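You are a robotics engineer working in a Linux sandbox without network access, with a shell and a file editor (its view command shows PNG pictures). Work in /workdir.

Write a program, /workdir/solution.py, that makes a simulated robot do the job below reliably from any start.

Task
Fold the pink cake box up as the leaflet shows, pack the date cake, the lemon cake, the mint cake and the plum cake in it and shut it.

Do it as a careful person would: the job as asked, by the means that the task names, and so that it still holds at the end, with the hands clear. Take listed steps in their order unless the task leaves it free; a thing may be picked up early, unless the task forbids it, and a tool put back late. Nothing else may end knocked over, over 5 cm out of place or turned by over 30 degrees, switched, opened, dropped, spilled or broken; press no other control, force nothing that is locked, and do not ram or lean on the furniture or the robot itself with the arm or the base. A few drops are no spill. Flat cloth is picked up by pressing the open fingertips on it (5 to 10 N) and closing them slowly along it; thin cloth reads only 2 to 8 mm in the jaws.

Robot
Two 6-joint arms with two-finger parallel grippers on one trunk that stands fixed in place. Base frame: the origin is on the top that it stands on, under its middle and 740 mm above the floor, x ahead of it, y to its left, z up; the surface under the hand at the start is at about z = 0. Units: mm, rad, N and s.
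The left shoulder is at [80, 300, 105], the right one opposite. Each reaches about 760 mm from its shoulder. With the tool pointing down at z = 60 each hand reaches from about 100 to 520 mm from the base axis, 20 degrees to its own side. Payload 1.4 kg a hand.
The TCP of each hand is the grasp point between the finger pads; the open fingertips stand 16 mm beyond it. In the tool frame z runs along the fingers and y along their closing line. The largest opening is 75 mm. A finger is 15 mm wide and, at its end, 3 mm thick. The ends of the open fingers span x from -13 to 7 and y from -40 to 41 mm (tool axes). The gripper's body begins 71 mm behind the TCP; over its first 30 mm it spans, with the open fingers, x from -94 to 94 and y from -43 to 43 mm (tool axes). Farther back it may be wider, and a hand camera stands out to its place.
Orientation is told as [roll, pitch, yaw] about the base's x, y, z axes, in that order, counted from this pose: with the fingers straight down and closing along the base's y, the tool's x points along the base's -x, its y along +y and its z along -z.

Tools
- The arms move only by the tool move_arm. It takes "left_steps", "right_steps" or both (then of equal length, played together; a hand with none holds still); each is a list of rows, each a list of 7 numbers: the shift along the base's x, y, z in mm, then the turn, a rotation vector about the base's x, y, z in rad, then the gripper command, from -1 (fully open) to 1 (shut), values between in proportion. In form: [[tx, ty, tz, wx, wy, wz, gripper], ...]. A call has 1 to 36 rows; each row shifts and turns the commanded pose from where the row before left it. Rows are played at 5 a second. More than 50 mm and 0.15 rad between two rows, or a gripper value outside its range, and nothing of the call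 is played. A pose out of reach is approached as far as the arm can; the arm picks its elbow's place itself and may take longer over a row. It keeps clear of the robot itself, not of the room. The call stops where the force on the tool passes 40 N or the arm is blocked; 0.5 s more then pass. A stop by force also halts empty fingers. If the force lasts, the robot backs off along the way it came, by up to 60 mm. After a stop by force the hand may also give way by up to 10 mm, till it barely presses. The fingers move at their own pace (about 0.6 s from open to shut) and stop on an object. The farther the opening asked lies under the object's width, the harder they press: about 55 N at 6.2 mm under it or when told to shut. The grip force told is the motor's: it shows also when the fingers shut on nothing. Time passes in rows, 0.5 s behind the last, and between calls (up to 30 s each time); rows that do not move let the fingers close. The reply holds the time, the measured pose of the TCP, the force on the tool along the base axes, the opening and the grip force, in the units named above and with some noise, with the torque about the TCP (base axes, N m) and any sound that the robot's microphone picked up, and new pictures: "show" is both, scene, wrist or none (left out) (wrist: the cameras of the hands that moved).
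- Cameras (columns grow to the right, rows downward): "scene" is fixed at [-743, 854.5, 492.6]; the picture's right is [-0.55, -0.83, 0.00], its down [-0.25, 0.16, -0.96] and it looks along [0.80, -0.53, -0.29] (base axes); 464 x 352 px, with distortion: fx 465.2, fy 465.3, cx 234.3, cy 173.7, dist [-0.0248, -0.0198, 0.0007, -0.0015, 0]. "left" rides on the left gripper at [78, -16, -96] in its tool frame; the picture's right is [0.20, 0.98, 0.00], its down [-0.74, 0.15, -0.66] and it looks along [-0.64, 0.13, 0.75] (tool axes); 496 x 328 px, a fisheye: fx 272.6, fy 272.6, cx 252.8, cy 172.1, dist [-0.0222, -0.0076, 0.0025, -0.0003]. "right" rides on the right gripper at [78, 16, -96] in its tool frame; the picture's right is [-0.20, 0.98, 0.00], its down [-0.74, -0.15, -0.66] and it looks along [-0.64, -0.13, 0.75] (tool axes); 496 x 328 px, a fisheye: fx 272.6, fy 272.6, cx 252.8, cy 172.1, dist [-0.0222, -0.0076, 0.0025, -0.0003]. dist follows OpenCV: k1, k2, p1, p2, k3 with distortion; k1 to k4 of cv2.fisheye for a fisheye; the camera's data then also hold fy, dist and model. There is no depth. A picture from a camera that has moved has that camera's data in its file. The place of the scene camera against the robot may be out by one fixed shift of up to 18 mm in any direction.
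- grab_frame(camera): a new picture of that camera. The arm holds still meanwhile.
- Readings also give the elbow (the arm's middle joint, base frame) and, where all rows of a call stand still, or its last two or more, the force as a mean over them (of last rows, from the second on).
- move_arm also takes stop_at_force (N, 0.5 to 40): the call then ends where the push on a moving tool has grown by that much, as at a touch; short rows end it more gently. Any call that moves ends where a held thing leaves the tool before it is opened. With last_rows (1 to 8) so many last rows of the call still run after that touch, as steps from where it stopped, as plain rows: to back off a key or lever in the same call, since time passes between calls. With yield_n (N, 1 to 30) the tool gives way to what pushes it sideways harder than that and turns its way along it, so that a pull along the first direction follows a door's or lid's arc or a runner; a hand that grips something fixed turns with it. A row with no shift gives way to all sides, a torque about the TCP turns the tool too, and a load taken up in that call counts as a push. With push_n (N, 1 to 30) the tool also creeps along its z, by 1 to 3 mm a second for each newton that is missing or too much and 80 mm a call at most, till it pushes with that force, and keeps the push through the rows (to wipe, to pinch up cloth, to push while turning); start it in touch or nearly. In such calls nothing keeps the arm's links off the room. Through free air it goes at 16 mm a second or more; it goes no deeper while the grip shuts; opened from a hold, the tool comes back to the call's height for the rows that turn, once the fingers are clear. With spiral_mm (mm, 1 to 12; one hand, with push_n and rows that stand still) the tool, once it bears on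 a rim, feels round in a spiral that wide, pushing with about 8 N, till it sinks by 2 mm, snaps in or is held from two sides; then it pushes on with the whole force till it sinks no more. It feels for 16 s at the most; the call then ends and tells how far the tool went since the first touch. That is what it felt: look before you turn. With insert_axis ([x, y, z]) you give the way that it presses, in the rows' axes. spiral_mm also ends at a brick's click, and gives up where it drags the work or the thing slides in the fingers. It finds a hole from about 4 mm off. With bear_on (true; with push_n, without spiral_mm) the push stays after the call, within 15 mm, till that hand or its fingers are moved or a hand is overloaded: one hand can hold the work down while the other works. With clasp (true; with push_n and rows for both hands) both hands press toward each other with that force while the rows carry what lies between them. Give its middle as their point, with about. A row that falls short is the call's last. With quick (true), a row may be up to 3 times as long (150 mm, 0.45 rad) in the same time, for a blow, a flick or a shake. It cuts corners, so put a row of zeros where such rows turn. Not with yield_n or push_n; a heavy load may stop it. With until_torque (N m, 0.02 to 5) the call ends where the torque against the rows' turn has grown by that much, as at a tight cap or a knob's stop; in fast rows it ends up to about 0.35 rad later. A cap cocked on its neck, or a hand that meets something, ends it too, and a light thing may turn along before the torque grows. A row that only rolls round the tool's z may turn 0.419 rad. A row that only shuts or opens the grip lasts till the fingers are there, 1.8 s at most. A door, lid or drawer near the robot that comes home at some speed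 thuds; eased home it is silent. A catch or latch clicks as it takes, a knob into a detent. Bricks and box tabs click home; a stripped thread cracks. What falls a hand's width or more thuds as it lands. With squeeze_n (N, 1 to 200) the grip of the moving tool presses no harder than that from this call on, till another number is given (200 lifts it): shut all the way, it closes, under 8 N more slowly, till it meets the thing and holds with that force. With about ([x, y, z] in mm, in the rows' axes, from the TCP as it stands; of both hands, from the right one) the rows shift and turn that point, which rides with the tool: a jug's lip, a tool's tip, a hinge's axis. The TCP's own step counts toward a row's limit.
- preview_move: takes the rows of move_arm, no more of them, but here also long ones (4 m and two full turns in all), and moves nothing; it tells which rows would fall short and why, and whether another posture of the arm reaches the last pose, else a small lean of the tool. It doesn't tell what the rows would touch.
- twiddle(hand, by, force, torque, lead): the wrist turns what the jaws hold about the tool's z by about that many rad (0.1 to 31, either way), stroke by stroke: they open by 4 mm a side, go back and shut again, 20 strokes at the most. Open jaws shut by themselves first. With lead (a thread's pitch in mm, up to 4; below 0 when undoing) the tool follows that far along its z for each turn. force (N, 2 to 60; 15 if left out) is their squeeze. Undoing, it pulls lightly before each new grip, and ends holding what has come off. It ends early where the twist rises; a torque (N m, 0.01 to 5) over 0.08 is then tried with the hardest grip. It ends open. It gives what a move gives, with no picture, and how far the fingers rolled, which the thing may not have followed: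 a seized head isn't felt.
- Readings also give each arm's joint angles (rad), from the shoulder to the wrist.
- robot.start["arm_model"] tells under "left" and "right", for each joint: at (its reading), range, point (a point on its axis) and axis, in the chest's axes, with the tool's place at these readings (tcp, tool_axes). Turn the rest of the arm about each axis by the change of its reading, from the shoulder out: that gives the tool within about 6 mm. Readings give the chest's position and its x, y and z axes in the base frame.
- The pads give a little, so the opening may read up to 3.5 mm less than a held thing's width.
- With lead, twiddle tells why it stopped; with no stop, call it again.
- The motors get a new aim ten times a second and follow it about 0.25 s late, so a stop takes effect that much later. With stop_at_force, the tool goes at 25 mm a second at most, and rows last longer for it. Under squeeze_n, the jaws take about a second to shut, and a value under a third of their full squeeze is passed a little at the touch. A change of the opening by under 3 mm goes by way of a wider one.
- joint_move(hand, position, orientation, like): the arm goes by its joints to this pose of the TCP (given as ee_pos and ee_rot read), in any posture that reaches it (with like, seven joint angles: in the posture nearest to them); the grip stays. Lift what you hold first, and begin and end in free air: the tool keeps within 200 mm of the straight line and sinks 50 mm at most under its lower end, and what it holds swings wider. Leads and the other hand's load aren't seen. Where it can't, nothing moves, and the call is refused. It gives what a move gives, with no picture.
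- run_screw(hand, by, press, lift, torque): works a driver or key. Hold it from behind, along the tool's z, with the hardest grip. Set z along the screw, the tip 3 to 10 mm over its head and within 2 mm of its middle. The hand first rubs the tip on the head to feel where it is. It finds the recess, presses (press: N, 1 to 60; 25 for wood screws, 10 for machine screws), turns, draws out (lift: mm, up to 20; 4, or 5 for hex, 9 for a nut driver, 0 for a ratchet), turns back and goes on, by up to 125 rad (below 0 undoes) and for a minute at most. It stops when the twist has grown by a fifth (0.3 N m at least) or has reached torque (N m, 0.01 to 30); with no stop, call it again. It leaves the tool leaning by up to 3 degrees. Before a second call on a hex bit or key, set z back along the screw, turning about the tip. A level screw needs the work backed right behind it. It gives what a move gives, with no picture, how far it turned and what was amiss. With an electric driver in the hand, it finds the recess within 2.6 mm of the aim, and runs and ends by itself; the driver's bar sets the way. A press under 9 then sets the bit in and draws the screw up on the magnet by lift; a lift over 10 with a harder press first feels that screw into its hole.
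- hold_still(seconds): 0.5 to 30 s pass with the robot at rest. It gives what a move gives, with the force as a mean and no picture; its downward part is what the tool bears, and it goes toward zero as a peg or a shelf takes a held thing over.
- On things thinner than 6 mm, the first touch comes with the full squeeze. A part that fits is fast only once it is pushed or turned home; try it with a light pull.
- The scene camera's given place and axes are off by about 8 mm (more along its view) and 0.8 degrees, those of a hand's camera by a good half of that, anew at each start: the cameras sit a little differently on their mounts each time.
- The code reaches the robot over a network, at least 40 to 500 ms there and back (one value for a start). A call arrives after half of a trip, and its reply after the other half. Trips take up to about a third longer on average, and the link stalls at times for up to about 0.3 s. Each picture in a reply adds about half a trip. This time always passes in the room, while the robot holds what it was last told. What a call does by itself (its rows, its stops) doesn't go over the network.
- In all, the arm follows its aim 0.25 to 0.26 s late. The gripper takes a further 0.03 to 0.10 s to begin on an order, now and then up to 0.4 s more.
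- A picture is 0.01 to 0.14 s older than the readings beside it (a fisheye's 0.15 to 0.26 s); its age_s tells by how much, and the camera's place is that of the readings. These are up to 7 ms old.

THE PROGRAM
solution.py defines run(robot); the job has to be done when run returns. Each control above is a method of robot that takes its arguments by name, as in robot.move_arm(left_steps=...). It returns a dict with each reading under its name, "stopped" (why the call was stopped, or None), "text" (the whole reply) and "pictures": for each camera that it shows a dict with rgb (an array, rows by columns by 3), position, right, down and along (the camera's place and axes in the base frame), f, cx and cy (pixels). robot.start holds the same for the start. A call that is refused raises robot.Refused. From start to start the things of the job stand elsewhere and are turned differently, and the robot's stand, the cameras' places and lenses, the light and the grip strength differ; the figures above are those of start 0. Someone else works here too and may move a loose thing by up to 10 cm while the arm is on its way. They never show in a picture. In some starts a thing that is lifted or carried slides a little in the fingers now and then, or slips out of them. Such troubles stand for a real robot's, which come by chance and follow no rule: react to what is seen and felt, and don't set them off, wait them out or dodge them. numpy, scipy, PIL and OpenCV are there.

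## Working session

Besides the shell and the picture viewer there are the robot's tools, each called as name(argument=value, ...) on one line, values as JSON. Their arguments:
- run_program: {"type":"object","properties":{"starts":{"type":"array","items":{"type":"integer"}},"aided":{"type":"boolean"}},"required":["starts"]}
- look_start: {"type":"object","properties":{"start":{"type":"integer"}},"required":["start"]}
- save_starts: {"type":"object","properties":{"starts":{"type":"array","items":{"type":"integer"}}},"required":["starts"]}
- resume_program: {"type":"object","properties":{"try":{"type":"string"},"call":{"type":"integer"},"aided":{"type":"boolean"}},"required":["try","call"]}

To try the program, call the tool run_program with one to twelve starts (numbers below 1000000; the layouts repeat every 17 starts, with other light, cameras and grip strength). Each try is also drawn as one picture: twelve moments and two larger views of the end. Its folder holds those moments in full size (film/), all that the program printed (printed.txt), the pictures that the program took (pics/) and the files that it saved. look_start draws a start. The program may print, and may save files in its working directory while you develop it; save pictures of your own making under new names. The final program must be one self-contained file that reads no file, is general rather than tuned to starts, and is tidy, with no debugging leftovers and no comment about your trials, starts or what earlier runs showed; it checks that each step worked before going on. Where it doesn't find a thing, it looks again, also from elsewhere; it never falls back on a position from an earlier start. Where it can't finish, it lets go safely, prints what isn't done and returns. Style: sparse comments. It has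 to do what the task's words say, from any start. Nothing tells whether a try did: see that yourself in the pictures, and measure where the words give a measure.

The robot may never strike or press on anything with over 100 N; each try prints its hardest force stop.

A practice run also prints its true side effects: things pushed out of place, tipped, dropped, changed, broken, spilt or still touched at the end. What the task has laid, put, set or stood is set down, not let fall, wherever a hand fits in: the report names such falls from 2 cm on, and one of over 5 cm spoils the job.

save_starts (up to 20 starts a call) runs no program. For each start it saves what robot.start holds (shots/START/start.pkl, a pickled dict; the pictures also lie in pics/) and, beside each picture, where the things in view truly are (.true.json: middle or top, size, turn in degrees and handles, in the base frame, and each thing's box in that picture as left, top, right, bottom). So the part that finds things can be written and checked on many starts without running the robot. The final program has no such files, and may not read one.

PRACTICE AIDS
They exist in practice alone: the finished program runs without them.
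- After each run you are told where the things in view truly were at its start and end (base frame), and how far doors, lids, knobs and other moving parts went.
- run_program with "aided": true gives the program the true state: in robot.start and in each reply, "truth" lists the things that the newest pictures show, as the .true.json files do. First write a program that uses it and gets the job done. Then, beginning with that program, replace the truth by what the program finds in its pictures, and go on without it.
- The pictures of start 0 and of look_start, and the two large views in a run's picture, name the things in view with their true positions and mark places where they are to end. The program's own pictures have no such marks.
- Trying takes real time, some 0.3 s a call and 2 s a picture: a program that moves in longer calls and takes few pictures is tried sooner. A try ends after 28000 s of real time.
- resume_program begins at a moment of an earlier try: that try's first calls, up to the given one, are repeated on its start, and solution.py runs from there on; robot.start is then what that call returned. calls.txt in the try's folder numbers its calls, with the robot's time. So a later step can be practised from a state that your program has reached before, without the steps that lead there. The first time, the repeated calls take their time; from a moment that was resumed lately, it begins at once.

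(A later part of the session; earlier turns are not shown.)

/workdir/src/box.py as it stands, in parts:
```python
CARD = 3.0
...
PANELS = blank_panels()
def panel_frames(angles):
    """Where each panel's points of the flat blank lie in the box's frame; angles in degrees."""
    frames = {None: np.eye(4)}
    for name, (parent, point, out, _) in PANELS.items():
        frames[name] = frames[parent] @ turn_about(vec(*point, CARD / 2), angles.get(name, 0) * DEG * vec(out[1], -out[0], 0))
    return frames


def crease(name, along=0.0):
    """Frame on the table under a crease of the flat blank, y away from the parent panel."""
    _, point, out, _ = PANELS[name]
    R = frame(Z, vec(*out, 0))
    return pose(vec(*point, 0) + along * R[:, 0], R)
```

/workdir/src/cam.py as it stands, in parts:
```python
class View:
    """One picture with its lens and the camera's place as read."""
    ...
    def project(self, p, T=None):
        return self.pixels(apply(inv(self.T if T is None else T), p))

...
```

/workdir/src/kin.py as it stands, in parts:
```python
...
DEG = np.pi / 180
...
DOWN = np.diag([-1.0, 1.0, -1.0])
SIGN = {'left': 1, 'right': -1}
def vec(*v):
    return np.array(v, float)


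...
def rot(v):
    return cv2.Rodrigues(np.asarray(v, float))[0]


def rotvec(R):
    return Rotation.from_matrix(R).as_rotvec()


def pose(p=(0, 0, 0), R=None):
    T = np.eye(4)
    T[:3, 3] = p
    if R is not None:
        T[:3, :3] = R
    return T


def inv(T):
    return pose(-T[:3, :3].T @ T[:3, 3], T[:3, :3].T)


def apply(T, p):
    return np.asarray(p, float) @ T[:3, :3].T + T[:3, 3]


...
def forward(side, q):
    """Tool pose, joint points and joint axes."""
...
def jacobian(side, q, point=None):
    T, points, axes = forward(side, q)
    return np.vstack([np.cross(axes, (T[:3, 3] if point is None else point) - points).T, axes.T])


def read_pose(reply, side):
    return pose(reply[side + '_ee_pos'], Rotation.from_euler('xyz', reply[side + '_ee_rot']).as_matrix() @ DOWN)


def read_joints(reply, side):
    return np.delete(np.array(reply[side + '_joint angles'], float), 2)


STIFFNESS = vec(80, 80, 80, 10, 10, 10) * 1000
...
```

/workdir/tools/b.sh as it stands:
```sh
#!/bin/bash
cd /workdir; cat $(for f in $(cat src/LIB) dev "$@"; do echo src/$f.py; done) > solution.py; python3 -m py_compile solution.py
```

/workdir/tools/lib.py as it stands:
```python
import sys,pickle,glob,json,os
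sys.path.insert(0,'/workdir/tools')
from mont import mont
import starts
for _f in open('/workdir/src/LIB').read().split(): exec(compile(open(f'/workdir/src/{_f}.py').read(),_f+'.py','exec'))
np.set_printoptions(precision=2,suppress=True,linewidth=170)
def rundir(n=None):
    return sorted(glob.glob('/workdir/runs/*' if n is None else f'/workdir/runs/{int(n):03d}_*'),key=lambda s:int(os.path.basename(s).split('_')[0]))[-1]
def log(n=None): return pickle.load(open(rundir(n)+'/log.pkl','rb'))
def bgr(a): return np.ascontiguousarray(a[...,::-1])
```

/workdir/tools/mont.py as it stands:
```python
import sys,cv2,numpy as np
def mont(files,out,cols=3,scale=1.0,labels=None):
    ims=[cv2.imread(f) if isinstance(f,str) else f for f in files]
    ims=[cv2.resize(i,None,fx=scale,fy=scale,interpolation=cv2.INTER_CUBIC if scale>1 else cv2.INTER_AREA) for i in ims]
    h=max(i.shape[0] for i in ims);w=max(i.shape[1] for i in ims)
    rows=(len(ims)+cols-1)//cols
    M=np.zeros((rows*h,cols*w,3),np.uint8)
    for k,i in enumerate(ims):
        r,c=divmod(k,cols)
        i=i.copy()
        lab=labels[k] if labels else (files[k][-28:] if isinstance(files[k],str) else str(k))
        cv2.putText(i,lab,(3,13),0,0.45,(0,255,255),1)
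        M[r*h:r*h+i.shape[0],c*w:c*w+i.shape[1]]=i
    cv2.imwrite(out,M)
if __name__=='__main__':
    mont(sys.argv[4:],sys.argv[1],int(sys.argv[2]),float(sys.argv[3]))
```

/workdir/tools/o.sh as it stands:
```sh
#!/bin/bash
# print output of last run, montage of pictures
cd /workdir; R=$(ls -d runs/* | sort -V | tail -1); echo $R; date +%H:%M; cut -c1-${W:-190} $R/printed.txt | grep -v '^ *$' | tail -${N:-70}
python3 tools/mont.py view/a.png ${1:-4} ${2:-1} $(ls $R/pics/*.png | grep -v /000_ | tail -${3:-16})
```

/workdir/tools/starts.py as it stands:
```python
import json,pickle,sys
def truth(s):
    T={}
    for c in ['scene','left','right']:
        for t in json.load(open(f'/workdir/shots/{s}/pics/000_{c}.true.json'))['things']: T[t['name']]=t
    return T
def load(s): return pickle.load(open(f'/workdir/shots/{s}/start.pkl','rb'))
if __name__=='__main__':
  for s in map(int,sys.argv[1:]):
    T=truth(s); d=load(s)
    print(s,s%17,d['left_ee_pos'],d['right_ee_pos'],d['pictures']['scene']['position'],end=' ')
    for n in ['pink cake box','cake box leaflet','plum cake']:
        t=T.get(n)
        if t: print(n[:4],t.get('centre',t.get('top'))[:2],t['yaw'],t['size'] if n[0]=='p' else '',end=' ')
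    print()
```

View /workdir/view/a.png

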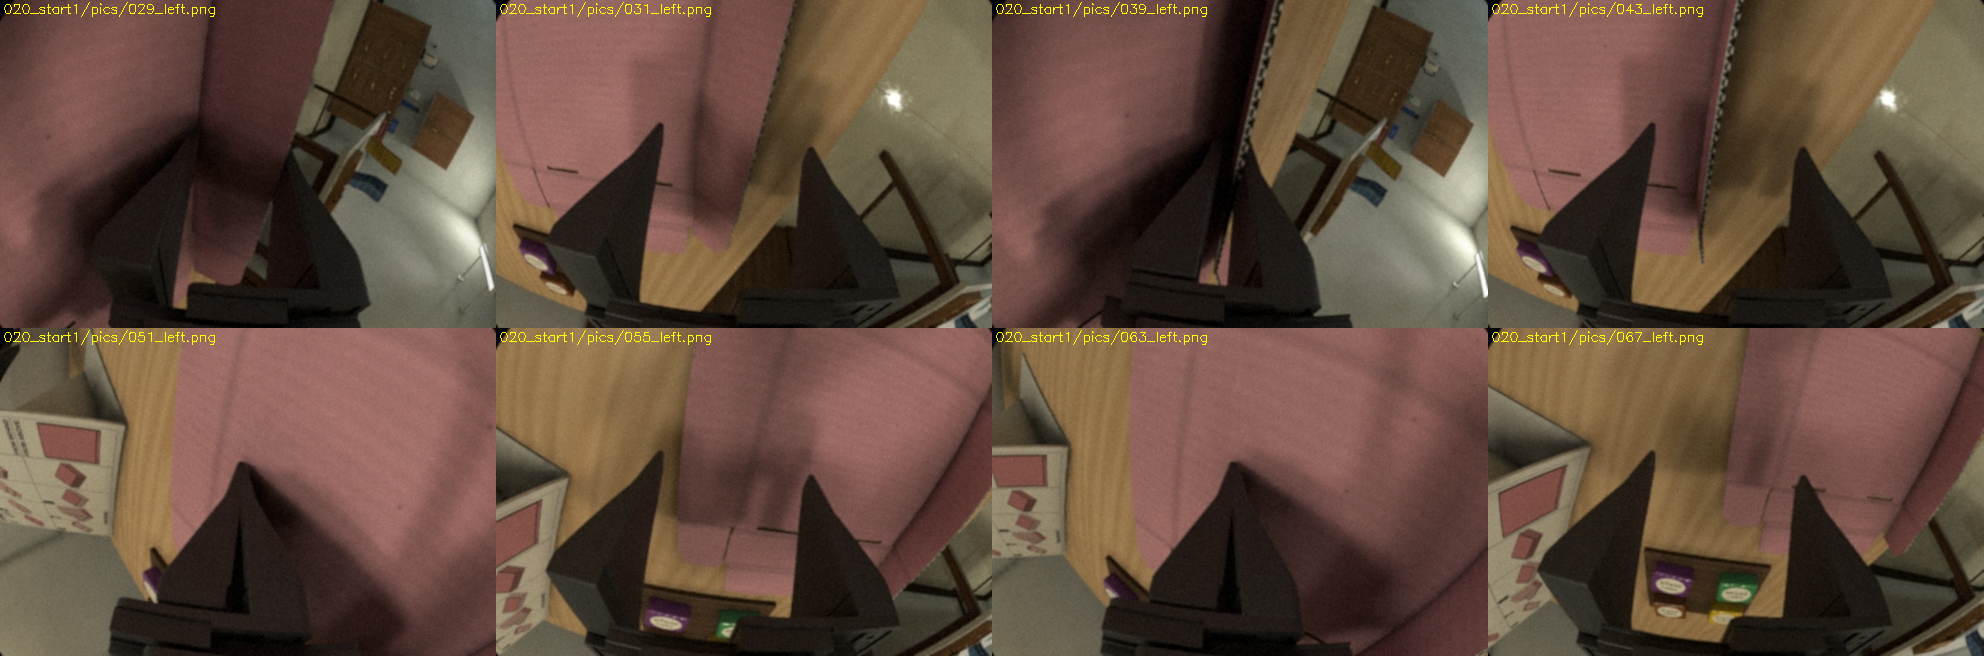

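```bash
cd /workdir && python3 - <<'EOF'
exec(open('tools/lib.py').read())
lg=log(20)
for e in lg:
    if 'left_ft_force' in e and (e['n']>=34 or e['n']<10):
        q=read_joints(e,'left'); T=read_pose(e,'left'); C=e['cmd']['left']
        w=-np.r_[e['left_ft_force'],np.array(e['left_moment'])*1000]
        Ce=forward('left',q+jacobian('left',q).T@w/STIFFNESS)[0]
        print(e['n'], e['time'], 'cmd',C[:3,3].round(),'meas-cmd',(T-C)[:3,3].round(), round(np.linalg.norm((T-C)[:3,3])), 'est-cmd',(Ce-C)[:3,3].round(), (rotvec(Ce[:3,:3]@C[:3,:3].T)/DEG).round())
EOF
```

```text
1 1.4 cmd [291. 289.  74.] meas-cmd [ 1. -1.  0.] 2 est-cmd [-8.  0.  1.] [ 1.  3. -1.]
2 4.2 cmd [277. 313. -14.] meas-cmd [ 13. -21.  30.] 39 est-cmd [ 8.  4. -0.] [ 1. -2. -0.]
3 6.2 cmd [278. 308. -14.] meas-cmd [ 12. -20.  30.] 38 est-cmd [ 2. -2.  1.] [-1. -1.  0.]
4 8.7 cmd [342. 208. -47.] meas-cmd [-45.  44.  71.] 94 est-cmd [3. 2. 2.] [-0. -1. -0.]
5 9.9 cmd [346. 197. -58.] meas-cmd [-46.  46.  71.] 97 est-cmd [ 9. -4.  3.] [-1. -2. -0.]
6 10.9 cmd [351. 183. -71.] meas-cmd [-51.  56.  81.] 111 est-cmd [ 4. -6. -2.] [-2. -1.  0.]
7 17.7 cmd [351. 183. -71.] meas-cmd [-51.  56.  81.] 111 est-cmd [ 9. -1.  3.] [-1. -2. -0.]
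8 20.3 cmd [291. 288.  22.] meas-cmd [-1.  0. -1.] 2 est-cmd [-9.  2. -0.] [ 1.  3. -0.]
9 21.6 cmd [291. 288.  76.] meas-cmd [-2.  0. -4.] 5 est-cmd [-4. -1. -3.] [ 0.  1. -0.]
34 69.1 cmd [296. 269.  76.] meas-cmd [-2.  2. -5.] 6 est-cmd [ 3. -0. -3.] [-0. -1. -0.]
35 71.1 cmd [337.  86.  74.] meas-cmd [-0.  1.  1.] 2 est-cmd [13. -9.  3.] [-3. -3.  1.]
36 74.1 cmd [345.  79. -35.] meas-cmd [-5.  4. 51.] 51 est-cmd [ 1. -0.  1.] [ 1. -1.  0.]
37 75.5 cmd [343.  84. -35.] meas-cmd [-6.  2. 53.] 53 est-cmd [-5.  0. 55.] [-1.  1. -0.]
38 77.9 cmd [285. 166. -43.] meas-cmd [ 44. -44.  64.] 89 est-cmd [ 8.  0. -3.] [ 1. -2.  0.]
39 78.9 cmd [283. 175. -51.] meas-cmd [ 46. -46.  64.] 91 est-cmd [ 2.  4. -6.] [ 3. -0.  1.]
40 79.9 cmd [281. 184. -59.] meas-cmd [ 47. -50.  67.] 96 est-cmd [-8.  7. -8.] [3. 2. 0.]
41 86.8 cmd [281. 184. -59.] meas-cmd [ 47. -50.  67.] 96 est-cmd [ 5.  0. -3.] [ 1. -1.  1.]
42 89.4 cmd [336.  86.  22.] meas-cmd [ 3. -4. -1.] 5 est-cmd [11. -8. -0.] [-3. -2.  0.]
43 90.8 cmd [336.  86.  76.] meas-cmd [ 1. -1. -9.] 9 est-cmd [ 3. -8. -4.] [-2. -0.  0.]
44 91.9 cmd [337.  81.  74.] meas-cmd [ 3. -1.  1.] 3 est-cmd [ 12. -11.   2.] [-3. -3.  0.]
45 94.8 cmd [345.  74. -36.] meas-cmd [-2.  2. 51.] 52 est-cmd [ 5. -6. -0.] [-0. -2.  0.]
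46 96.5 cmd [343.  80. -35.] meas-cmd [-1. -0. 51.] 51 est-cmd [-7.  2. -1.] [ 1.  1. -1.]
47 99.1 cmd [286. 162. -44.] meas-cmd [ 16. -12.  70.] 73 est-cmd [-10.  -3.  52.] [-1.  1. -0.]
48 100.3 cmd [284. 172. -52.] meas-cmd [ 16. -16.  74.] 77 est-cmd [-1.  0. 52.] [-0. -1. -0.]
49 101.2 cmd [283. 179. -58.] meas-cmd [ 17. -19.  75.] 79 est-cmd [ 4.  1. 52.] [-0. -2.  0.]
50 108.0 cmd [283. 179. -58.] meas-cmd [ 17. -18.  75.] 79 est-cmd [ 2.  1. 51.] [ 0. -2.  0.]
51 110.6 cmd [337.  82.  22.] meas-cmd [-2.  3. 43.] 43 est-cmd [-9.  3. 47.] [-1.  2. -1.]
52 112.0 cmd [337.  82.  76.] meas-cmd [-1.  1. 44.] 44 est-cmd [10. -2. 46.] [-2. -3. -0.]
53 113.1 cmd [322. 116.  74.] meas-cmd [ 0. -4. 50.] 50 est-cmd [-4. -0. 51.] [-1. -0. -1.]
54 115.8 cmd [332. 108. -29.] meas-cmd [ 0. -2. 56.] 56 est-cmd [-4. -1. 56.] [-1. -1. -1.]
55 117.3 cmd [329. 113. -28.] meas-cmd [-1. -2. 51.] 51 est-cmd [ 8. -3. 50.] [-1. -3. -0.]
56 119.6 cmd [276. 192. -36.] meas-cmd [ 3. -5. 62.] 62 est-cmd [ 2.  1. 53.] [-0. -1.  0.]
57 120.8 cmd [274. 205. -48.] meas-cmd [  5. -11.  66.] 67 est-cmd [-0.  2. 50.] [ 0. -1. -0.]
58 121.8 cmd [273. 214. -57.] meas-cmd [  6. -19.  74.] 76 est-cmd [-9. -2. 51.] [-0.  1. -0.]
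59 128.7 cmd [273. 214. -57.] meas-cmd [  6. -19.  74.] 76 est-cmd [-3.  3. 49.] [ 1. -1. -0.]
60 131.2 cmd [322. 117.  22.] meas-cmd [-3.  1. 44.] 44 est-cmd [ 0. -6. 47.] [-3. -0. -1.]
61 132.7 cmd [322. 117.  76.] meas-cmd [-1. -0. 45.] 45 est-cmd [ 1. -2. 47.] [-1. -0. -1.]
62 133.8 cmd [321. 130.  74.] meas-cmd [-1. -4. 48.] 48 est-cmd [-7.  5. 48.] [ 1.  1. -1.]
63 136.6 cmd [331. 122. -27.] meas-cmd [ 1. -1. 57.] 57 est-cmd [ 7. -3. 57.] [-1. -3. -1.]
64 138.3 cmd [328. 128. -26.] meas-cmd [-0. -2. 52.] 52 est-cmd [-9.  9. 50.] [ 2.  1. -1.]
65 140.4 cmd [276. 204. -34.] meas-cmd [ 0. -4. 59.] 59 est-cmd [-12.   2.  49.] [ 0.  2. -0.]
66 141.4 cmd [274. 218. -47.] meas-cmd [  3. -11.  66.] 67 est-cmd [-2.  2. 51.] [ 0. -1. -0.]
67 142.3 cmd [273. 226. -54.] meas-cmd [  4. -17.  71.] 73 est-cmd [ 2.  2. 53.] [ 1. -2. -0.]
68 149.2 cmd [273. 226. -54.] meas-cmd [  4. -17.  71.] 73 est-cmd [ 3.  3. 50.] [ 1. -2. -0.]
69 151.7 cmd [321. 131.  22.] meas-cmd [-4.  0. 44.] 44 est-cmd [-1. -2. 47.] [-2. -0.  0.]
70 153.1 cmd [321. 131.  76.] meas-cmd [-1. -1. 45.] 45 est-cmd [-4. -1. 47.] [-1.  1. -0.]
```

```bash
cd /workdir && python3 - <<'EOF'
exec(open('tools/lib.py').read())
ims=[]
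for s in (0,1,4,11,13,14):
    st=starts.load(s); v=View(st['pictures']['scene']); k=1.45
    im=cv2.resize(bgr(v.rgb),None,fx=k,fy=k,interpolation=cv2.INTER_CUBIC)
    def dot(p,c):
        u=((v.project(vec(*p))+.5)*k-.5).astype(int); cv2.circle(im,tuple(int(a) for a in u),2,c,-1)
    for z in range(0,900,100): dot((0,0,z),(0,255,255))
    for x in (-200,-100,100,200): dot((x,0,0),(0,0,255)); 
    for h in SIGN:
        T,P,A=forward(h,read_joints(st,h))
        for p in P: dot(p,(0,255,0))
    ims.append(im)
H=max(i.shape[0] for i in ims); W=max(i.shape[1] for i in ims)
ims=[cv2.copyMakeBorder(i,0,H-i.shape[0],0,W-i.shape[1],0) for i in ims]
cv2.imwrite('view/a.png',np.vstack([np.hstack(ims[:3]),np.hstack(ims[3:])]))
EOF
```

```text
(no output)
```

View /workdir/view/a.png

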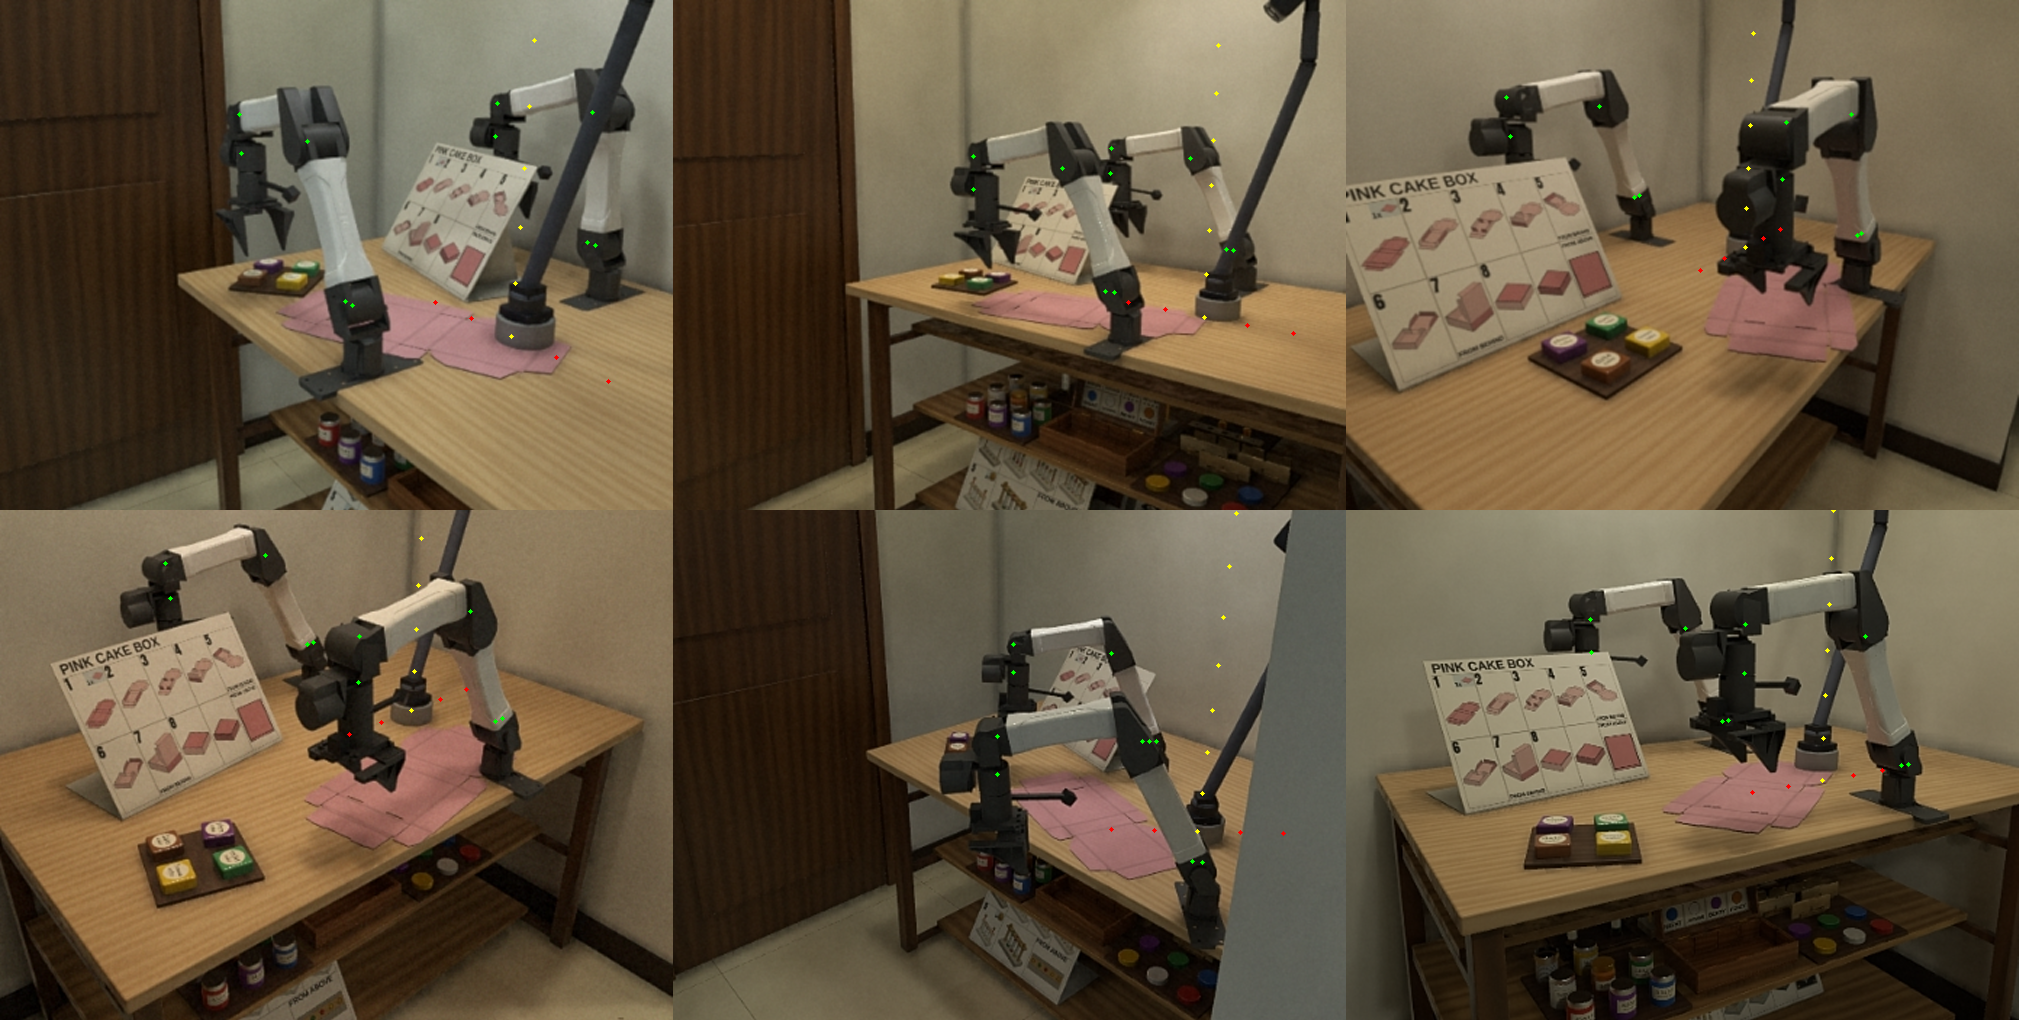

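```bash
cd /workdir && mkdir -p old && cp -r src old/src1 && rm src/t?.py src/prim*.py && python3 - <<'EOF'
s=open('src/kin.py').read()
head=s[:s.index('Q_LO =')]
open('src/kin.py','w').write(head+'''def flat(x, y, yaw):
    return pose((x, y, 0), rot(yaw * Z))


def heading(T):
    return np.arctan2(T[..., 1, 0], T[..., 0, 0])


def dot(a, b):
    return (a * b).sum(-1)


def norm(a):
    return np.linalg.norm(a, axis=-1)


Q_LO = vec(-2.58, -1.535, 0.30, -1.535, 0.035, -2.059)
Q_HI = vec(3.01, 2.059, 3.054, 1.535, 3.106, 2.059)
UPPER, FORE, FORE_RISE, WRIST, HAND, HAND_OFFSET = 264.0, 245.0, 60.0, 74.0, 166.3, 44.0
FOOT = {side: vec(60, 300 * s, 105) for side, s in SIGN.items()}
STIFFNESS = vec(80, 80, 80, 10, 10, 10) * 1000
FRICTION_LAG = vec(0.4, 0.65, 0.65, 0.45, 0.5, 0.45) * DEG


def forward(side, q):
    """Tool poses, joint points and joint axes for any array of joint angles."""
    s = SIGN[side]
    q = np.moveaxis(np.asarray(q, float), -1, 0)[..., None]
    out = np.cos(q[0]) * X - s * np.sin(q[0]) * Y
    across = np.cos(q[0]) * Y + s * np.sin(q[0]) * X

    def link(angle):
        return np.sin(angle) * out + np.cos(angle) * Z

    fore, last = q[1] + q[2], q[1] + q[2] + q[3]
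    shoulder = FOOT[side] + 20 * out
    elbow = shoulder + UPPER * link(q[1])
    wrist = elbow + FORE * link(fore) + FORE_RISE * link(fore - np.pi / 2)
    hand = wrist + WRIST * link(last)
    up = link(last - np.pi / 2)
    z = np.sin(q[4]) * link(last) - s * np.cos(q[4]) * across
    level = s * np.cos(q[4]) * link(last) + np.sin(q[4]) * across
    x = -np.cos(q[5]) * up - s * np.sin(q[5]) * level
    y = np.cos(q[5]) * level - s * np.sin(q[5]) * up
    T = np.zeros(z.shape[:-1] + (4, 4))
    T[..., :3, :] = np.stack([x, y, z, hand + HAND * z + HAND_OFFSET * x], -1)
    T[..., 3, 3] = 1
    return (T, np.stack([shoulder - 20 * out, shoulder, elbow, wrist, hand, hand], -2),
            np.stack([0 * z - s * Z, across, across, across, s * up, -s * z], -2))


def inverse(side, T):
    """Joint angles for tool poses and their least distance (rad) from a limit; negative if out of reach."""
    s = SIGN[side]
    x, y, z, p = np.moveaxis(T[..., :3, :], -1, 0)
    hand = p - HAND * z - HAND_OFFSET * x - FOOT[side]
    az = np.arctan2(hand[..., 1], hand[..., 0])
    cos, sin = np.cos(az)[..., None], np.sin(az)[..., None]
    out, across = cos * X + sin * Y, cos * Y - sin * X
    pitch = np.pi / 2 - np.arctan2(dot(z, out), -z[..., 2])
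    swing = np.arcsin(np.clip(dot(z, across), -1, 1))
    up = out * np.sin(pitch)[..., None] + Z * np.cos(pitch)[..., None]
    roll = np.arctan2(dot(y, up), -dot(x, up))
    r, h = dot(hand, out) - 20 - WRIST * np.cos(pitch), hand[..., 2] + WRIST * np.sin(pitch)
    fore, d = np.hypot(FORE, FORE_RISE), np.hypot(r, h)
    bend = np.arccos(np.clip((d * d - UPPER ** 2 - fore ** 2) / (2 * UPPER * fore), -1, 1))
    q2 = np.arctan2(r, h) - np.arctan2(fore * np.sin(bend), UPPER + fore * np.cos(bend))
    q3 = bend + np.arctan2(FORE_RISE, FORE)
    q = np.stack([-s * az, q2, q3, pitch - q2 - q3 + np.pi / 2, np.pi / 2 + s * swing, -s * roll], -1)
    return q, np.minimum(np.minimum(q - Q_LO, Q_HI - q).min(-1), (UPPER + fore - 1 - d) / 50)


def jacobian(side, q, point=None):
    T, points, axes = forward(side, q)
    point = T[..., :3, 3] if point is None else point
    return np.concatenate([np.cross(axes, point[..., None, :] - points), axes], -1)


def read_pose(reply, side):
    return pose(reply[side + '_ee_pos'], Rotation.from_euler('xyz', reply[side + '_ee_rot']).as_matrix() @ DOWN)


def read_joints(reply, side):
    return np.delete(np.array(reply[side + '_joint angles'], float), 2)


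''')
EOF
cat > src/arms.py <<'EOF'


TIP = vec(-3, 0, 16)
WIDE = 75.0


class Trouble(Exception):
    """A step did not go as planned."""


class Way:
    """Waypoints of a fingertip (finger 1 or -1 along the tool's y, 0 for the middle), each with the force it is to exert."""

    def __init__(self, R, opening=0.0, finger=0):
        self.points = []
        self.last = dict(R=R, opening=opening, finger=finger, shut=False, speed=30.0)

    def to(self, p=None, force=(0, 0, 0), **changes):
        self.last = dict(self.last, force=vec(*force), **changes)
        if p is not None:
            self.last['p'] = vec(*p)
        self.points.append(self.last)
        return self

    def placed(self, T):
        R = T[:3, :3]
        way = Way(None)
        way.points = [dict(w, p=apply(T, w['p']), R=R @ w['R'], force=R @ w['force']) for w in self.points]
        way.last = way.points[-1]
        return way

    def poses(self):
        return np.array([tool_pose(w) for w in self.points])

    def openings(self):
        return np.array([w['opening'] for w in self.points])


def tool_pose(w):
    return pose(w['p'] - w['R'] @ (TIP + Y * w['finger'] * w['opening'] / 2), w['R'])


def waypoint(T, opening, finger=0):
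    return Way(T[:3, :3], opening, finger).to(apply(T, TIP + Y * finger * opening / 2)).last


def row_between(A, B):
    return np.r_[B[:3, 3] - A[:3, 3], rotvec(B[:3, :3] @ A[:3, :3].T)]


class Arm:
    """One soft arm: keeps track of its commanded pose and leads it so that the fingertip goes where it should."""

    def __init__(self, robot, side):
        self.robot, self.side, self.reply = robot, side, robot.start
        self.command = self.T
        self.lead = np.zeros(6)
        self.asked = self.opening
        self.at = waypoint(self.T, self.opening)

    @property
    def T(self):
        return read_pose(self.reply, self.side)

    @property
    def q(self):
        return inverse(self.side, self.T)[0]

    @property
    def opening(self):
        return self.reply[self.side + '_opening']

    @property
    def force(self):
        return -vec(*self.reply[self.side + '_ft_force'])

    def tip(self, finger=0):
        return apply(self.T, TIP + Y * finger * self.opening / 2)

    def follow(self, way, **options):
        fine = []
        for w in way.points:
            a = dict(waypoint(tool_pose(self.at), self.at['opening'], w['finger']), force=self.at['force'])
            turn = rotvec(w['R'] @ a['R'].T)
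            n = int(max(norm(w['p'] - a['p']) / w['speed'], norm(turn) / 0.13, norm(w['force'] - a['force']) / 6,
                        abs(w['opening'] - a['opening']) / 20)) + 1
            for s in np.arange(1, n + 1) / n:
                fine.append(dict(w, R=rot(s * turn) @ a['R'], **{k: a[k] + s * (w[k] - a[k]) for k in ('p', 'opening', 'force')}))
            self.at = w
        q = inverse(self.side, np.array([tool_pose(w) for w in fine]))[0]
        J = jacobian(self.side, q, np.array([w['p'] for w in fine]))[..., :3]
        load = dot(J, np.array([w['force'] for w in fine])[:, None]) / STIFFNESS
        return self.play(q, load, [0 if w['shut'] else w['opening'] for w in fine], **options)

    def swing(self, postures, opening, **options):
        """Straight in joint space through the postures."""
        q = [inverse(self.side, tool_pose(self.at))[0], *postures]
        self.at = waypoint(forward(self.side, q[-1])[0], opening)
        return self.play(np.array(q[1:]), np.zeros((len(postures), 6)), [opening] * len(postures), **options)

    def play(self, postures, loads, openings, **options):
        rows, commands = [], [self.command]
        before, aim = self.q, inverse(self.side, self.command)[0]
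        for q, load, opening in zip(postures, loads, openings):
            self.lead = np.clip(self.lead + (q - before) * 3, -FRICTION_LAG, FRICTION_LAG)
            goal = np.clip(q + load + self.lead, Q_LO + 0.01, Q_HI - 0.01)
            goal[2] = max(goal[2], 0.36)
            if abs(opening - self.asked) > 3.3 or opening in (0, WIDE):
                self.asked = opening
            n = 1
            while True:
                chain = [commands[-1], *forward(self.side, np.linspace(aim, goal, n + 1)[1:])[0]]
                steps = np.array([row_between(A, B) for A, B in zip(chain, chain[1:])])
                excess = max(norm(steps[:, :3]).max() / 46, norm(steps[:, 3:]).max() / 0.147)
                if excess <= 1:
                    break
                n = max(n + 1, int(n * excess))
            rows += [[*map(float, step), float(np.clip(1 - 2 * self.asked / WIDE, -1, 1))] for step in steps]
            commands += chain[1:]
            before, aim = q, goal
        for i in range(0, len(rows), 36):
            start = self.T
            self.reply = self.robot.move_arm(**{self.side + '_steps': rows[i:i + 36]}, **options)
            if self.reply['stopped']:
                self.command, self.at, self.lead = self.T, waypoint(self.T, self.opening), np.zeros(6)
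                raise Trouble(f'the {self.side} arm was stopped: {self.reply["stopped"]}')
            self.track(commands[i], commands[min(i + 36, len(rows))], start)
        return self.reply

    def track(self, first, last, start):
        """The robot may have dropped a loaded command before the call; the motors' torque tells."""
        wrench = np.r_[self.force, -1000 * vec(*self.reply[self.side + '_moment'])]
        felt = forward(self.side, self.q + jacobian(self.side, self.q) @ wrench / STIFFNESS)[0][:3, 3]
        dropped = pose(last[:3, 3] - first[:3, 3] + start[:3, 3], last[:3, :3] @ first[:3, :3].T @ start[:3, :3])
        self.command = dropped if norm(felt - last[:3, 3]) > 18 + norm(felt - dropped[:3, 3]) else last
EOF
cat > src/room.py <<'EOF'


# Spheres that cover the hand (x, y, z, radius in the tool's frame; last column: which finger it rides on)
HAND_SPHERES = np.array(
    [(x, f * y, z, r, f) for f in (1, -1) for x, y, z, r in (
        (-3, 2, 11, 5), (-8, 3, -1, 10), (-4, 6, -20, 11), (-28, 5, -22, 12), (-4, 9, -44, 14), (-52, 7, -48, 15))]
    + [(x, y, -80, 26, 0) for x in (-12, -72) for y in (-22, 22)]
    + [(-44, 0, -125, 38, 0), (20, 0, -108, 12, 0), (48, 0, -102, 14, 0)], float)
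ARM_RADII = vec(34, 34, 34, 46, 42, 32, 32, 42, 40, 38)
RADII = np.r_[HAND_SPHERES[:, 3], 19, ARM_RADII]
FINGERS = 12


def spheres(side, q, opening):
    """Middles of the spheres that cover an arm; the first FINGERS of them are the fingers."""
    T, points, axes = forward(side, q)
    local = np.vstack([HAND_SPHERES, (78, -16 * SIGN[side], -96, 0, 0)])
    local = local[:, :3] + Y * local[:, 4:] * np.asarray(opening, float)[..., None, None] / 2
    _, shoulder, elbow, wrist, hand, _ = np.moveaxis(points, -2, 0)
    fore = (wrist - elbow) / np.hypot(FORE, FORE_RISE)
    knee = elbow + 60 * fore + 45 * np.cross(fore, axes[..., 1, :])
    links = ([shoulder + s * (elbow - shoulder) for s in (0.3, 0.52, 0.74, 1)] + [knee + s * (wrist - knee) for s in (0, 0.35, 0.65, 1)]
             + [hand, hand + 55 * SIGN[side] * axes[..., 4, :]])
    return np.concatenate([local @ np.swapaxes(T[..., :3, :3], -1, -2) + T[..., None, :3, 3], np.stack(links, -2)], -2)


def from_segment(p, a, b):
    s = np.clip(dot(p - a, b - a) / dot(b - a, b - a), 0, 1)
    return norm(p - a - s[..., None] * (b - a))


def from_block(p, low, high):
    d = np.maximum(low - p, p - high)
    return norm(np.maximum(d, 0)) + np.minimum(d.max(-1), 0)


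def from_stand(p):
    """Distance from the mast and the arms' feet."""
    parts = [from_segment(p, vec(0, 0, 0), vec(0, 0, 60)) - 46, from_segment(p, vec(0, 0, 60), vec(-230, 0, 700)) - 28]
    return np.min(parts + [from_segment(p, foot * (1, 1, 0), foot) - 46 for foot in FOOT.values()], 0)


LEAFLET = vec(210, 96.5, 265)


def from_leaflet(p, T):
    x, y, z = np.moveaxis(apply(inv(T), p), -1, 0)
    section = np.stack([np.abs(y), z], -1)
    d = from_segment(section, vec(LEAFLET[1], 0), vec(0, LEAFLET[2])) * np.sign(section @ (1 / LEAFLET[1:]) - 1)
    d = np.stack([d, np.abs(x) - LEAFLET[0]], -1)
    return norm(np.maximum(d, 0)) + np.minimum(d.max(-1), 0)


def from_panels(p, angles, names):
    """Distance of points in the box's frame from the named panels."""
    frames = panel_frames(angles)
    d = np.full(p.shape[:-1], np.inf)
    for name in names:
        outline = np.array(PANELS[name][3])
        d = np.minimum(d, from_block(apply(inv(frames[name]), p), vec(*outline.min(0), 0), vec(*outline.max(0), CARD)))
    return d


def between_arms(a, b):
    return (norm(a[..., :, None, :] - b[..., None, :, :]) - RADII[:, None] - RADII).min((-1, -2))
EOF
echo "kin cam box arms room" > src/LIB
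cat > src/dev.py <<'EOF'

import pickle, glob, os, traceback
np.set_printoptions(precision=1, suppress=True, linewidth=170)
NAMES = {'right side': 'side+', 'left side': 'side-', 'right front ear': 'fear+', 'left front ear': 'fear-', 'right back ear': 'bear+', 'left back ear': 'bear-', 'front wall': 'front', 'wall top': 'top', 'inner wall': 'inner', 'back wall': 'back', 'lid': 'lid', 'right lid wing': 'wing+', 'left lid wing': 'wing-', 'tuck flap': 'tuck'}

def tool(p, az, tilt=0.0, roll=0.0):
    return pose(p, rot(az * DEG * Z) @ rot(-tilt * DEG * Y) @ rot(roll * DEG * Z) @ DOWN)

class Spy:
    """wraps the robot: logs calls, keeps the truth"""
    def __init__(s, robot):
        s.robot = robot; s.start = robot.start; s.Refused = robot.Refused
        s.n = 0; s.log = []; s.known = {}; s.things = {}; s.B = None; s.marks = {}
        s.see(s.start)
    def __getattr__(s, name):
        def call(**kw):
            r = getattr(s.robot, name)(**kw); s.n += 1
            s.log.append(dict(r, n=s.n, call=name))
            extra = [l for l in r['text'].split('\n') if not l.startswith(('right_', 'left_', 'chest', 'time', 'left joints', 'right joints', 'stops so far'))]
            if extra and not r.get('pictures'): print('   #%d' % s.n, *[e[:200] for e in extra])
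            if r.get('pictures'): s.see(r)
            return r
        return call
    def see(s, r):
        o = []
        for t in r.get('truth', []):
            s.things[t['name']] = t
            if t['name'] == 'pink cake box':
                s.B = flat(*t['centre'][:2], (t['yaw'] - 90) * DEG); o.insert(0, f"box {t['centre']} {t['yaw']} tilt {t.get('tilt')}")
            elif 'now' in t:
                k = NAMES.get(t['name'][14:], t['name'])
                if abs(t['now'] - s.known.get(k, 0)) > 0.9: o.append(f"{k}:{t['now']:.0f}")
                s.known[k] = t['now']
        if o: print('   #%d truth' % s.n, ', '.join(o))

class Dev:
    def __init__(s, robot):
        s.spy = Spy(robot)
        s.L, s.R = Arm(s.spy, 'left'), Arm(s.spy, 'right'); s.arms = {'left': s.L, 'right': s.R}
    B = property(lambda s: s.spy.B)
    known = property(lambda s: s.spy.known)
    def mark(s, tag):
        print('MARK', tag, s.spy.n)
        s.spy.marks[tag] = dict(n=s.spy.n, known=dict(s.known), things=dict(s.spy.things), B=s.B, arms={h: {k: v for k, v in a.__dict__.items() if k != 'robot'} for h, a in s.arms.items()})
    def resume(s, run, tag):
        m = pickle.load(open(glob.glob(f'/workdir/runs/{run:03d}_*')[0] + '/marks.pkl', 'rb'))[tag]
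        s.spy.n, s.spy.known, s.spy.things, s.spy.B = m['n'], m['known'], m['things'], m['B']
        for h, a in s.arms.items(): a.__dict__.update(m['arms'][h])
    def look(s, *cams):
        for c in cams: s.spy.grab_frame(camera=getattr(c, 'side', c))
    def check(s, arm, q, o, m=0):
        other = s.R if arm is s.L else s.L
        P = spheres(arm.side, q, o); out = {'reach': np.min(m) * 100 + 8, 'arm': between_arms(P, spheres(other.side, other.q, other.opening)).min(), 'stand': (from_stand(P) - RADII)[..., :-10].min(), 'table': (P[..., 2] - RADII)[..., FINGERS:].min()}
        t = s.spy.things.get('cake box leaflet')
        if t: out['leaflet'] = (from_leaflet(P, flat(*t['centre'][:2], t['yaw'] * DEG)) - RADII).min()
        bad = {k: round(v) for k, v in out.items() if v < 8}
        if bad: print('   NEAR', arm.side, bad)
    def follow(s, arm, way, **kw):
        q, m = inverse(arm.side, way.poses()); s.check(arm, q, way.openings(), m)
        return arm.follow(way, **kw)
    def swing(s, arm, Ts, o):
        q, m = inverse(arm.side, np.array(Ts)); qs = [arm.q, *q]
        s.check(arm, np.vstack([np.linspace(a, b, 12) for a, b in zip(qs, qs[1:])]), o, m)
        return arm.swing(list(q), o)
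    def rep(s, arm, H, tag=''):
        w = arm.at; p = apply(inv(H), arm.tip(w['finger']))
        print('   #%d' % s.spy.n, tag, 'tip', p, 'err', p - apply(inv(H), w['p']), 'F', (H[:3, :3].T @ arm.force).round(), 'o', arm.opening, 'g', arm.reply[arm.side + '_grip_force'])

def run(robot):
    d = Dev(robot)
    try: main(d)
    except Exception: print(traceback.format_exc()[-1200:])
    finally:
        pickle.dump(d.spy.log, open('log.pkl', 'wb')); pickle.dump(d.spy.marks, open('marks.pkl', 'wb')); print(' ' * 3000)
EOF
cat > src/prim.py <<'EOF'

TORQUE = 130.0

def lean(t, flip, pitch=0):
    """in a crease's frame: fingers point inward by t"""
    return rot(-t * DEG * X) @ rot(pitch * DEG * Y) @ rot(np.pi * flip * Z) @ DOWN

def arc(a):
    return vec(0, np.cos(a * DEG), np.sin(a * DEG)), vec(0, -np.sin(a * DEG), np.cos(a * DEG))

def lift_way(w, t, flip, top=45, push=6.0, pitch=0):
    way = Way(lean(t, flip, pitch), 30, 1 - 2 * flip).to((0, w + 9, 70)).to((0, w + 9, 8)).to((0, w + 8, 0), (0, 0, -3), speed=8)
    way.to((0, w, 0), (0, -3, -2)).to((0, w, 0), (0, -push - 2, -2))
    for a in np.linspace(0, top, 6):
        out, up = arc(a)
        way.to(w * out, TORQUE / w * up - push * out, speed=max(8, w / 6))
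    way.to(w * out, 0.5 * TORQUE / w * up).to((w + 12) * out)
    return way

def sweep_way(w, a0, t, flip, top=140, pitch=0, depth=14):
    way = Way(lean(t, flip, pitch), 40, 1 - 2 * flip)
    down = lambda t: vec(0, -np.sin(t * DEG), -np.cos(t * DEG))
    edge = w * arc(a0)[0]
    h0 = min(depth, (edge[2] - 1.5 * np.sin(t * DEG)) / np.cos(t * DEG))
    start = edge + h0 * down(t)
    way.to((0, edge[1] + 12, max(70, edge[2] + 15))).to((0, edge[1] + 10, start[2] + 6)).to((0, edge[1] + 8, start[2]), speed=8).to(start)
    for a in np.linspace(a0, top, int((top - a0) / 11) + 2):
        out, up = arc(a)
        k = np.interp(a, [50, 110], [t, min(t, 15)])
        h = np.interp(a + k, [50, 80], [h0, depth])
        p = w * out + (h * down(k) if a + k < 90 else -h * out) - 1.5 * up + 1.5 * Z
        r = w if a + k < 90 else w - h
        way.to(p, TORQUE * (0.8 + a / 300) / r * up - np.interp(a + k, [50, 80], [150 / w, 0]) * out, R=lean(k, flip, pitch), speed=max(10, w / 5))
    return way

def back_way(arm, H, w, a1, a2, depth=14):
    way = Way(H[:3, :3].T @ arm.at['R'], arm.at['opening'], arm.at['finger'])
    for a in np.linspace(a1, a2, 5)[1:]:
        out, up = arc(a)
        way.to((w - depth) * out - 1.5 * up + 1.5 * Z, TORQUE / (w - depth) * up * (a - a2) / (a1 - a2), speed=15)
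    return way.to(way.last['p'] * (1, 0, 0) + (0, max(0, w * out[1]) + 8, w + 25), speed=30).placed(H)

def best_flip(arm, H, make):
    return max((make(f).placed(H) for f in (0, 1)), key=lambda way: inverse(arm.side, way.poses())[1].min())

def goto(d, arm, w, z=90):
    """up, over and to a waypoint"""
    p = arm.at['p']
    if p[2] < z - 25: d.follow(arm, Way(arm.at['R'], arm.at['opening'], arm.at['finger']).to(p).to((p[0], p[1], z - 20)))
    d.swing(arm, [tool_pose(w)], w['opening'])

def pin(d, arm, p, tilt, az=None, F=18, roll=0, o=40, side_tilt=0):
    p = apply(d.B, p); v = p - FOOT[arm.side]
    az = np.arctan2(v[1], v[0]) / DEG if az is None else az
    way = Way(tool(p, az, tilt, roll)[:3, :3], o).to(p + 70 * Z).to(p + 6 * Z).to(p, (0, 0, -3), speed=8).to(p, (0, 0, -F))
    goto(d, arm, way.points[0]); d.follow(arm, way); d.rep(arm, d.B, 'pin')

def unpin(d, arm):
    w = arm.at
    d.follow(arm, Way(w['R'], w['opening']).to(w['p']).to(w['p'] + 75 * Z))

def fold(d, arm, name, w, t=30, top=140, along=0, hold=6, pitch=0, tl=10):
    for i in range(3):
        H = d.B @ crease(name, along)
        a0 = d.known.get(name, 0)
        if a0 > 7: break
        way = best_flip(arm, H, lambda f: lift_way(w, tl, f, pitch=pitch))
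        goto(d, arm, way.points[0]); d.follow(arm, way); d.look(arm)
    H = d.B @ crease(name, along)
    way = best_flip(arm, H, lambda f: sweep_way(w, d.known.get(name, 0), t, f, top, pitch=pitch))
    goto(d, arm, way.points[0], 0); d.follow(arm, way); d.rep(arm, H, 'swept'); d.look(arm)
    if hold: d.spy.hold_still(seconds=hold)
    d.follow(arm, back_way(arm, H, w, top, 0.5 * top)); d.look(arm)
EOF
cat > src/t1.py <<'EOF'

def main(d):
    L, R = d.L, d.R
    d.swing(R, [tool([230, -300, 130], 0), tool([130, -150, 130], 65)], 40)
    pin(d, R, (-10, -55, 3), 30)
    fold(d, L, 'side+', 48)
    unpin(d, R)
    d.swing(R, [tool([200, -20, 110], 62, 10)], 30)
    d.mark('a')
    pin(d, L, (0, 25, 3), 25, az=heading(d.B) / DEG - 90, roll=90, o=0)
    d.look(L)
    fold(d, R, 'side-', 48, tl=15, t=35)
    d.mark('b')
    d.look('scene')
EOF
tools/b.sh prim t1; python3 - <<'EOF'
exec(open('/workdir/tools/lib.py').read())
for e in log(20)[::12]:
  for h in SIGN:
    q=read_joints(e,h); T=read_pose(e,h); print((forward(h,q)[0]-T)[:3].round(2).max(), np.abs(inverse(h,T)[0]-q).max().round(3), end=' | ')
print(spheres('left',np.array([q,q]),vec(10,20)).shape, len(RADII))
EOF
```

```text
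0.37 0.002 | 0.21 0.002 | 0.0 0.001 | 0.31 0.001 | 0.42 0.002 | 0.11 0.001 | 0.38 0.002 | 0.21 0.001 | 0.17 0.002 | 0.21 0.001 | 0.46 0.003 | 0.21 0.001 | (2, 30, 3) 30
```

run_program(starts=[1], aided=true)

```text
start 1: the program ran to its end; ended at 89 s after 43 calls; force stops 0; side effects: cake box is still touched; picture: runs/021_start1/film.png
truly, at the start (base frame, mm): pink cake box middle [316.0, 192.0, 2.0], turned 103.0 degrees; date cake middle [674.0, 112.0, 20.0], turned 104.0 degrees; pink cake box inside top [314.0, 192.0, 3.0], turned 103.0 degrees; lemon cake middle [659.0, 201.0, 20.0], turned 100.0 degrees; mint cake middle [570.0, 185.0, 20.0], turned 104.0 degrees; plum cake middle [585.0, 97.0, 20.0], turned 92.0 degrees; pink cake box right front ear middle [402.0, 320.0, 2.0], turned to -0.0 degrees (shut 90.0, open 0.0); pink cake box front wall middle [424.0, 217.0, 2.0], turned to -0.0 degrees (shut 90.0, open 0.0); pink cake box wall top middle [451.0, 223.0, 2.0], turned to -0.0 degrees (shut 90.0, open 0.0); pink cake box inner wall middle [477.0, 230.0, 2.0], turned to 0.0 degrees (shut 90.0, open 0.0); pink cake box right side middle [292.0, 295.0, 2.0], turned to 0.0 degrees (shut 90.0, open 0.0); pink cake box left front ear middle [449.0, 115.0, 2.0], turned to -0.0 degrees (shut 90.0, open 0.0); pink cake box right back ear middle [185.0, 270.0, 2.0], turned to 0.0 degrees (shut 90.0, open 0.0); pink cake box left side middle [340.0, 89.0, 2.0], turned to 0.0 degrees (shut 90.0, open 0.0); cake box leaflet middle [601.0, -169.0, 133.0], turned 166.0 degrees; pink cake box back wall middle [208.0, 167.0, 2.0], turned to -0.0 degrees (shut 90.0, open 0.0)
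truly, at the end (base frame, mm): pink cake box middle [316.0, 192.0, 2.0], turned 103.0 degrees; date cake middle [674.0, 112.0, 20.0], turned 104.0 degrees; pink cake box inside top [314.0, 192.0, 3.0], turned 103.0 degrees; lemon cake middle [659.0, 201.0, 20.0], turned 100.0 degrees; mint cake middle [570.0, 185.0, 20.0], turned 104.0 degrees; plum cake middle [585.0, 97.0, 20.0], turned 92.0 degrees; pink cake box right side middle [292.0, 295.0, 2.0], turned to 0.1 degrees (shut 90.0, open 0.0); pink cake box left side middle [340.0, 89.0, 2.0], turned to 1.0 degrees (shut 90.0, open 0.0); pink cake box back wall middle [208.0, 167.0, 2.0], turned to 0.1 degrees (shut 90.0, open 0.0); pink cake box front wall middle [424.0, 217.0, 2.0], turned to 0.1 degrees (shut 90.0, open 0.0); pink cake box right back ear middle [185.0, 270.0, 2.0], turned to 0.1 degrees (shut 90.0, open 0.0); pink cake box left back ear middle [233.0, 65.0, 2.0], turned to 0.1 degrees (shut 90.0, open 0.0); pink cake box right front ear middle [402.0, 320.0, 2.0], turned to 0.4 degrees (shut 90.0, open 0.0); pink cake box left front ear middle [449.0, 115.0, 2.0], turned to 0.0 degrees (shut 90.0, open 0.0); pink cake box wall top middle [451.0, 223.0, 2.0], turned to 0.0 degrees (shut 90.0, open 0.0); pink cake box inner wall middle [477.0, 230.0, 2.0], turned to 0.0 degrees (shut 90.0, open 0.0)
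truly, parts that move: pink cake box right front ear turns from 90 (shut) to 0 (open) degrees: -0 at the start, -0 to 0.4 on the way, 0.4 at the end; pink cake box front wall turns from 90 (shut) to 0 (open) degrees: -0 at the start, -0 to 0.2 on the way, 0.1 at the end; pink cake box wall top turns from 90 (shut) to 0 (open) degrees: -0 at the start, -0 to -0 on the way, 0 at the end; pink cake box inner wall turns from 90 (shut) to 0 (open) degrees: 0 at the start, 0 to 0 on the way, 0 at the end; pink cake box right side turns from 90 (shut) to 0 (open) degrees: 0 at the start, 0 to 0.6 on the way, 0.1 at the end; pink cake box left front ear turns from 90 (shut) to 0 (open) degrees: -0 at the start, -0 to -0 on the way, 0 at the end; pink cake box right back ear turns from 90 (shut) to 0 (open) degrees: 0 at the start, 0 to 0.1 on the way, 0.1 at the end; pink cake box left side turns from 90 (shut) to 0 (open) degrees: 0 at the start, 0 to 1.1 on the way, 1 at the end
```

```bash
cd /workdir && N=200 W=220 tools/o.sh 4 0.75
```

```text
runs/021_start1
22:27
   #0 truth box [316.0, 192.0, 2.0] 103.0 tilt 0
   #3 pin tip [-18.5 -57.1   7.5] err [-8.5 -2.1  4.5] F [  1.   2. -24.] o 39.8 g 0.0
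   #6 truth box [316.0, 192.0, 2.0] 103.0 tilt 0
   #10 truth box [316.0, 192.0, 2.0] 103.0 tilt 0
   #14 truth box [316.0, 192.0, 2.0] 103.0 tilt 0
   #16 swept tip [  0.8 -35.3  19.9] err [  0.8 -10.2  -4.6] F [-1.  0. -1.] o 39.7 g 0.1
   #17 truth box [316.0, 192.0, 2.0] 103.0 tilt 0
   #20 truth box [316.0, 192.0, 2.0] 103.0 tilt 0
MARK a 22
   #24 pin tip [-3.9 26.9  1.9] err [-3.9  1.9 -1.1] F [ -1.  -1. -20.] o 0.0 g 45.6
   #25 truth box [316.0, 192.0, 2.0] 103.0 tilt 0
   #28 truth box [316.0, 192.0, 2.0] 103.0 tilt 0
   #32 truth box [316.0, 192.0, 2.0] 103.0 tilt 0, side-:1
   #36 truth box [316.0, 192.0, 2.0] 103.0 tilt 0
   NEAR right {'reach': -4}
   #38 swept tip [ 14.2 -26.4   8.2] err [ 14.2  -1.3 -16.3] F [ 1. -1. -6.] o 40.0 g 0.1
   #39 truth box [316.0, 192.0, 2.0] 103.0 tilt 0
   NEAR right {'reach': 1}
   #42 truth box [316.0, 192.0, 2.0] 103.0 tilt 0
MARK b 42
   #43 truth box [316.0, 192.0, 2.0] 103.0 tilt 0
```

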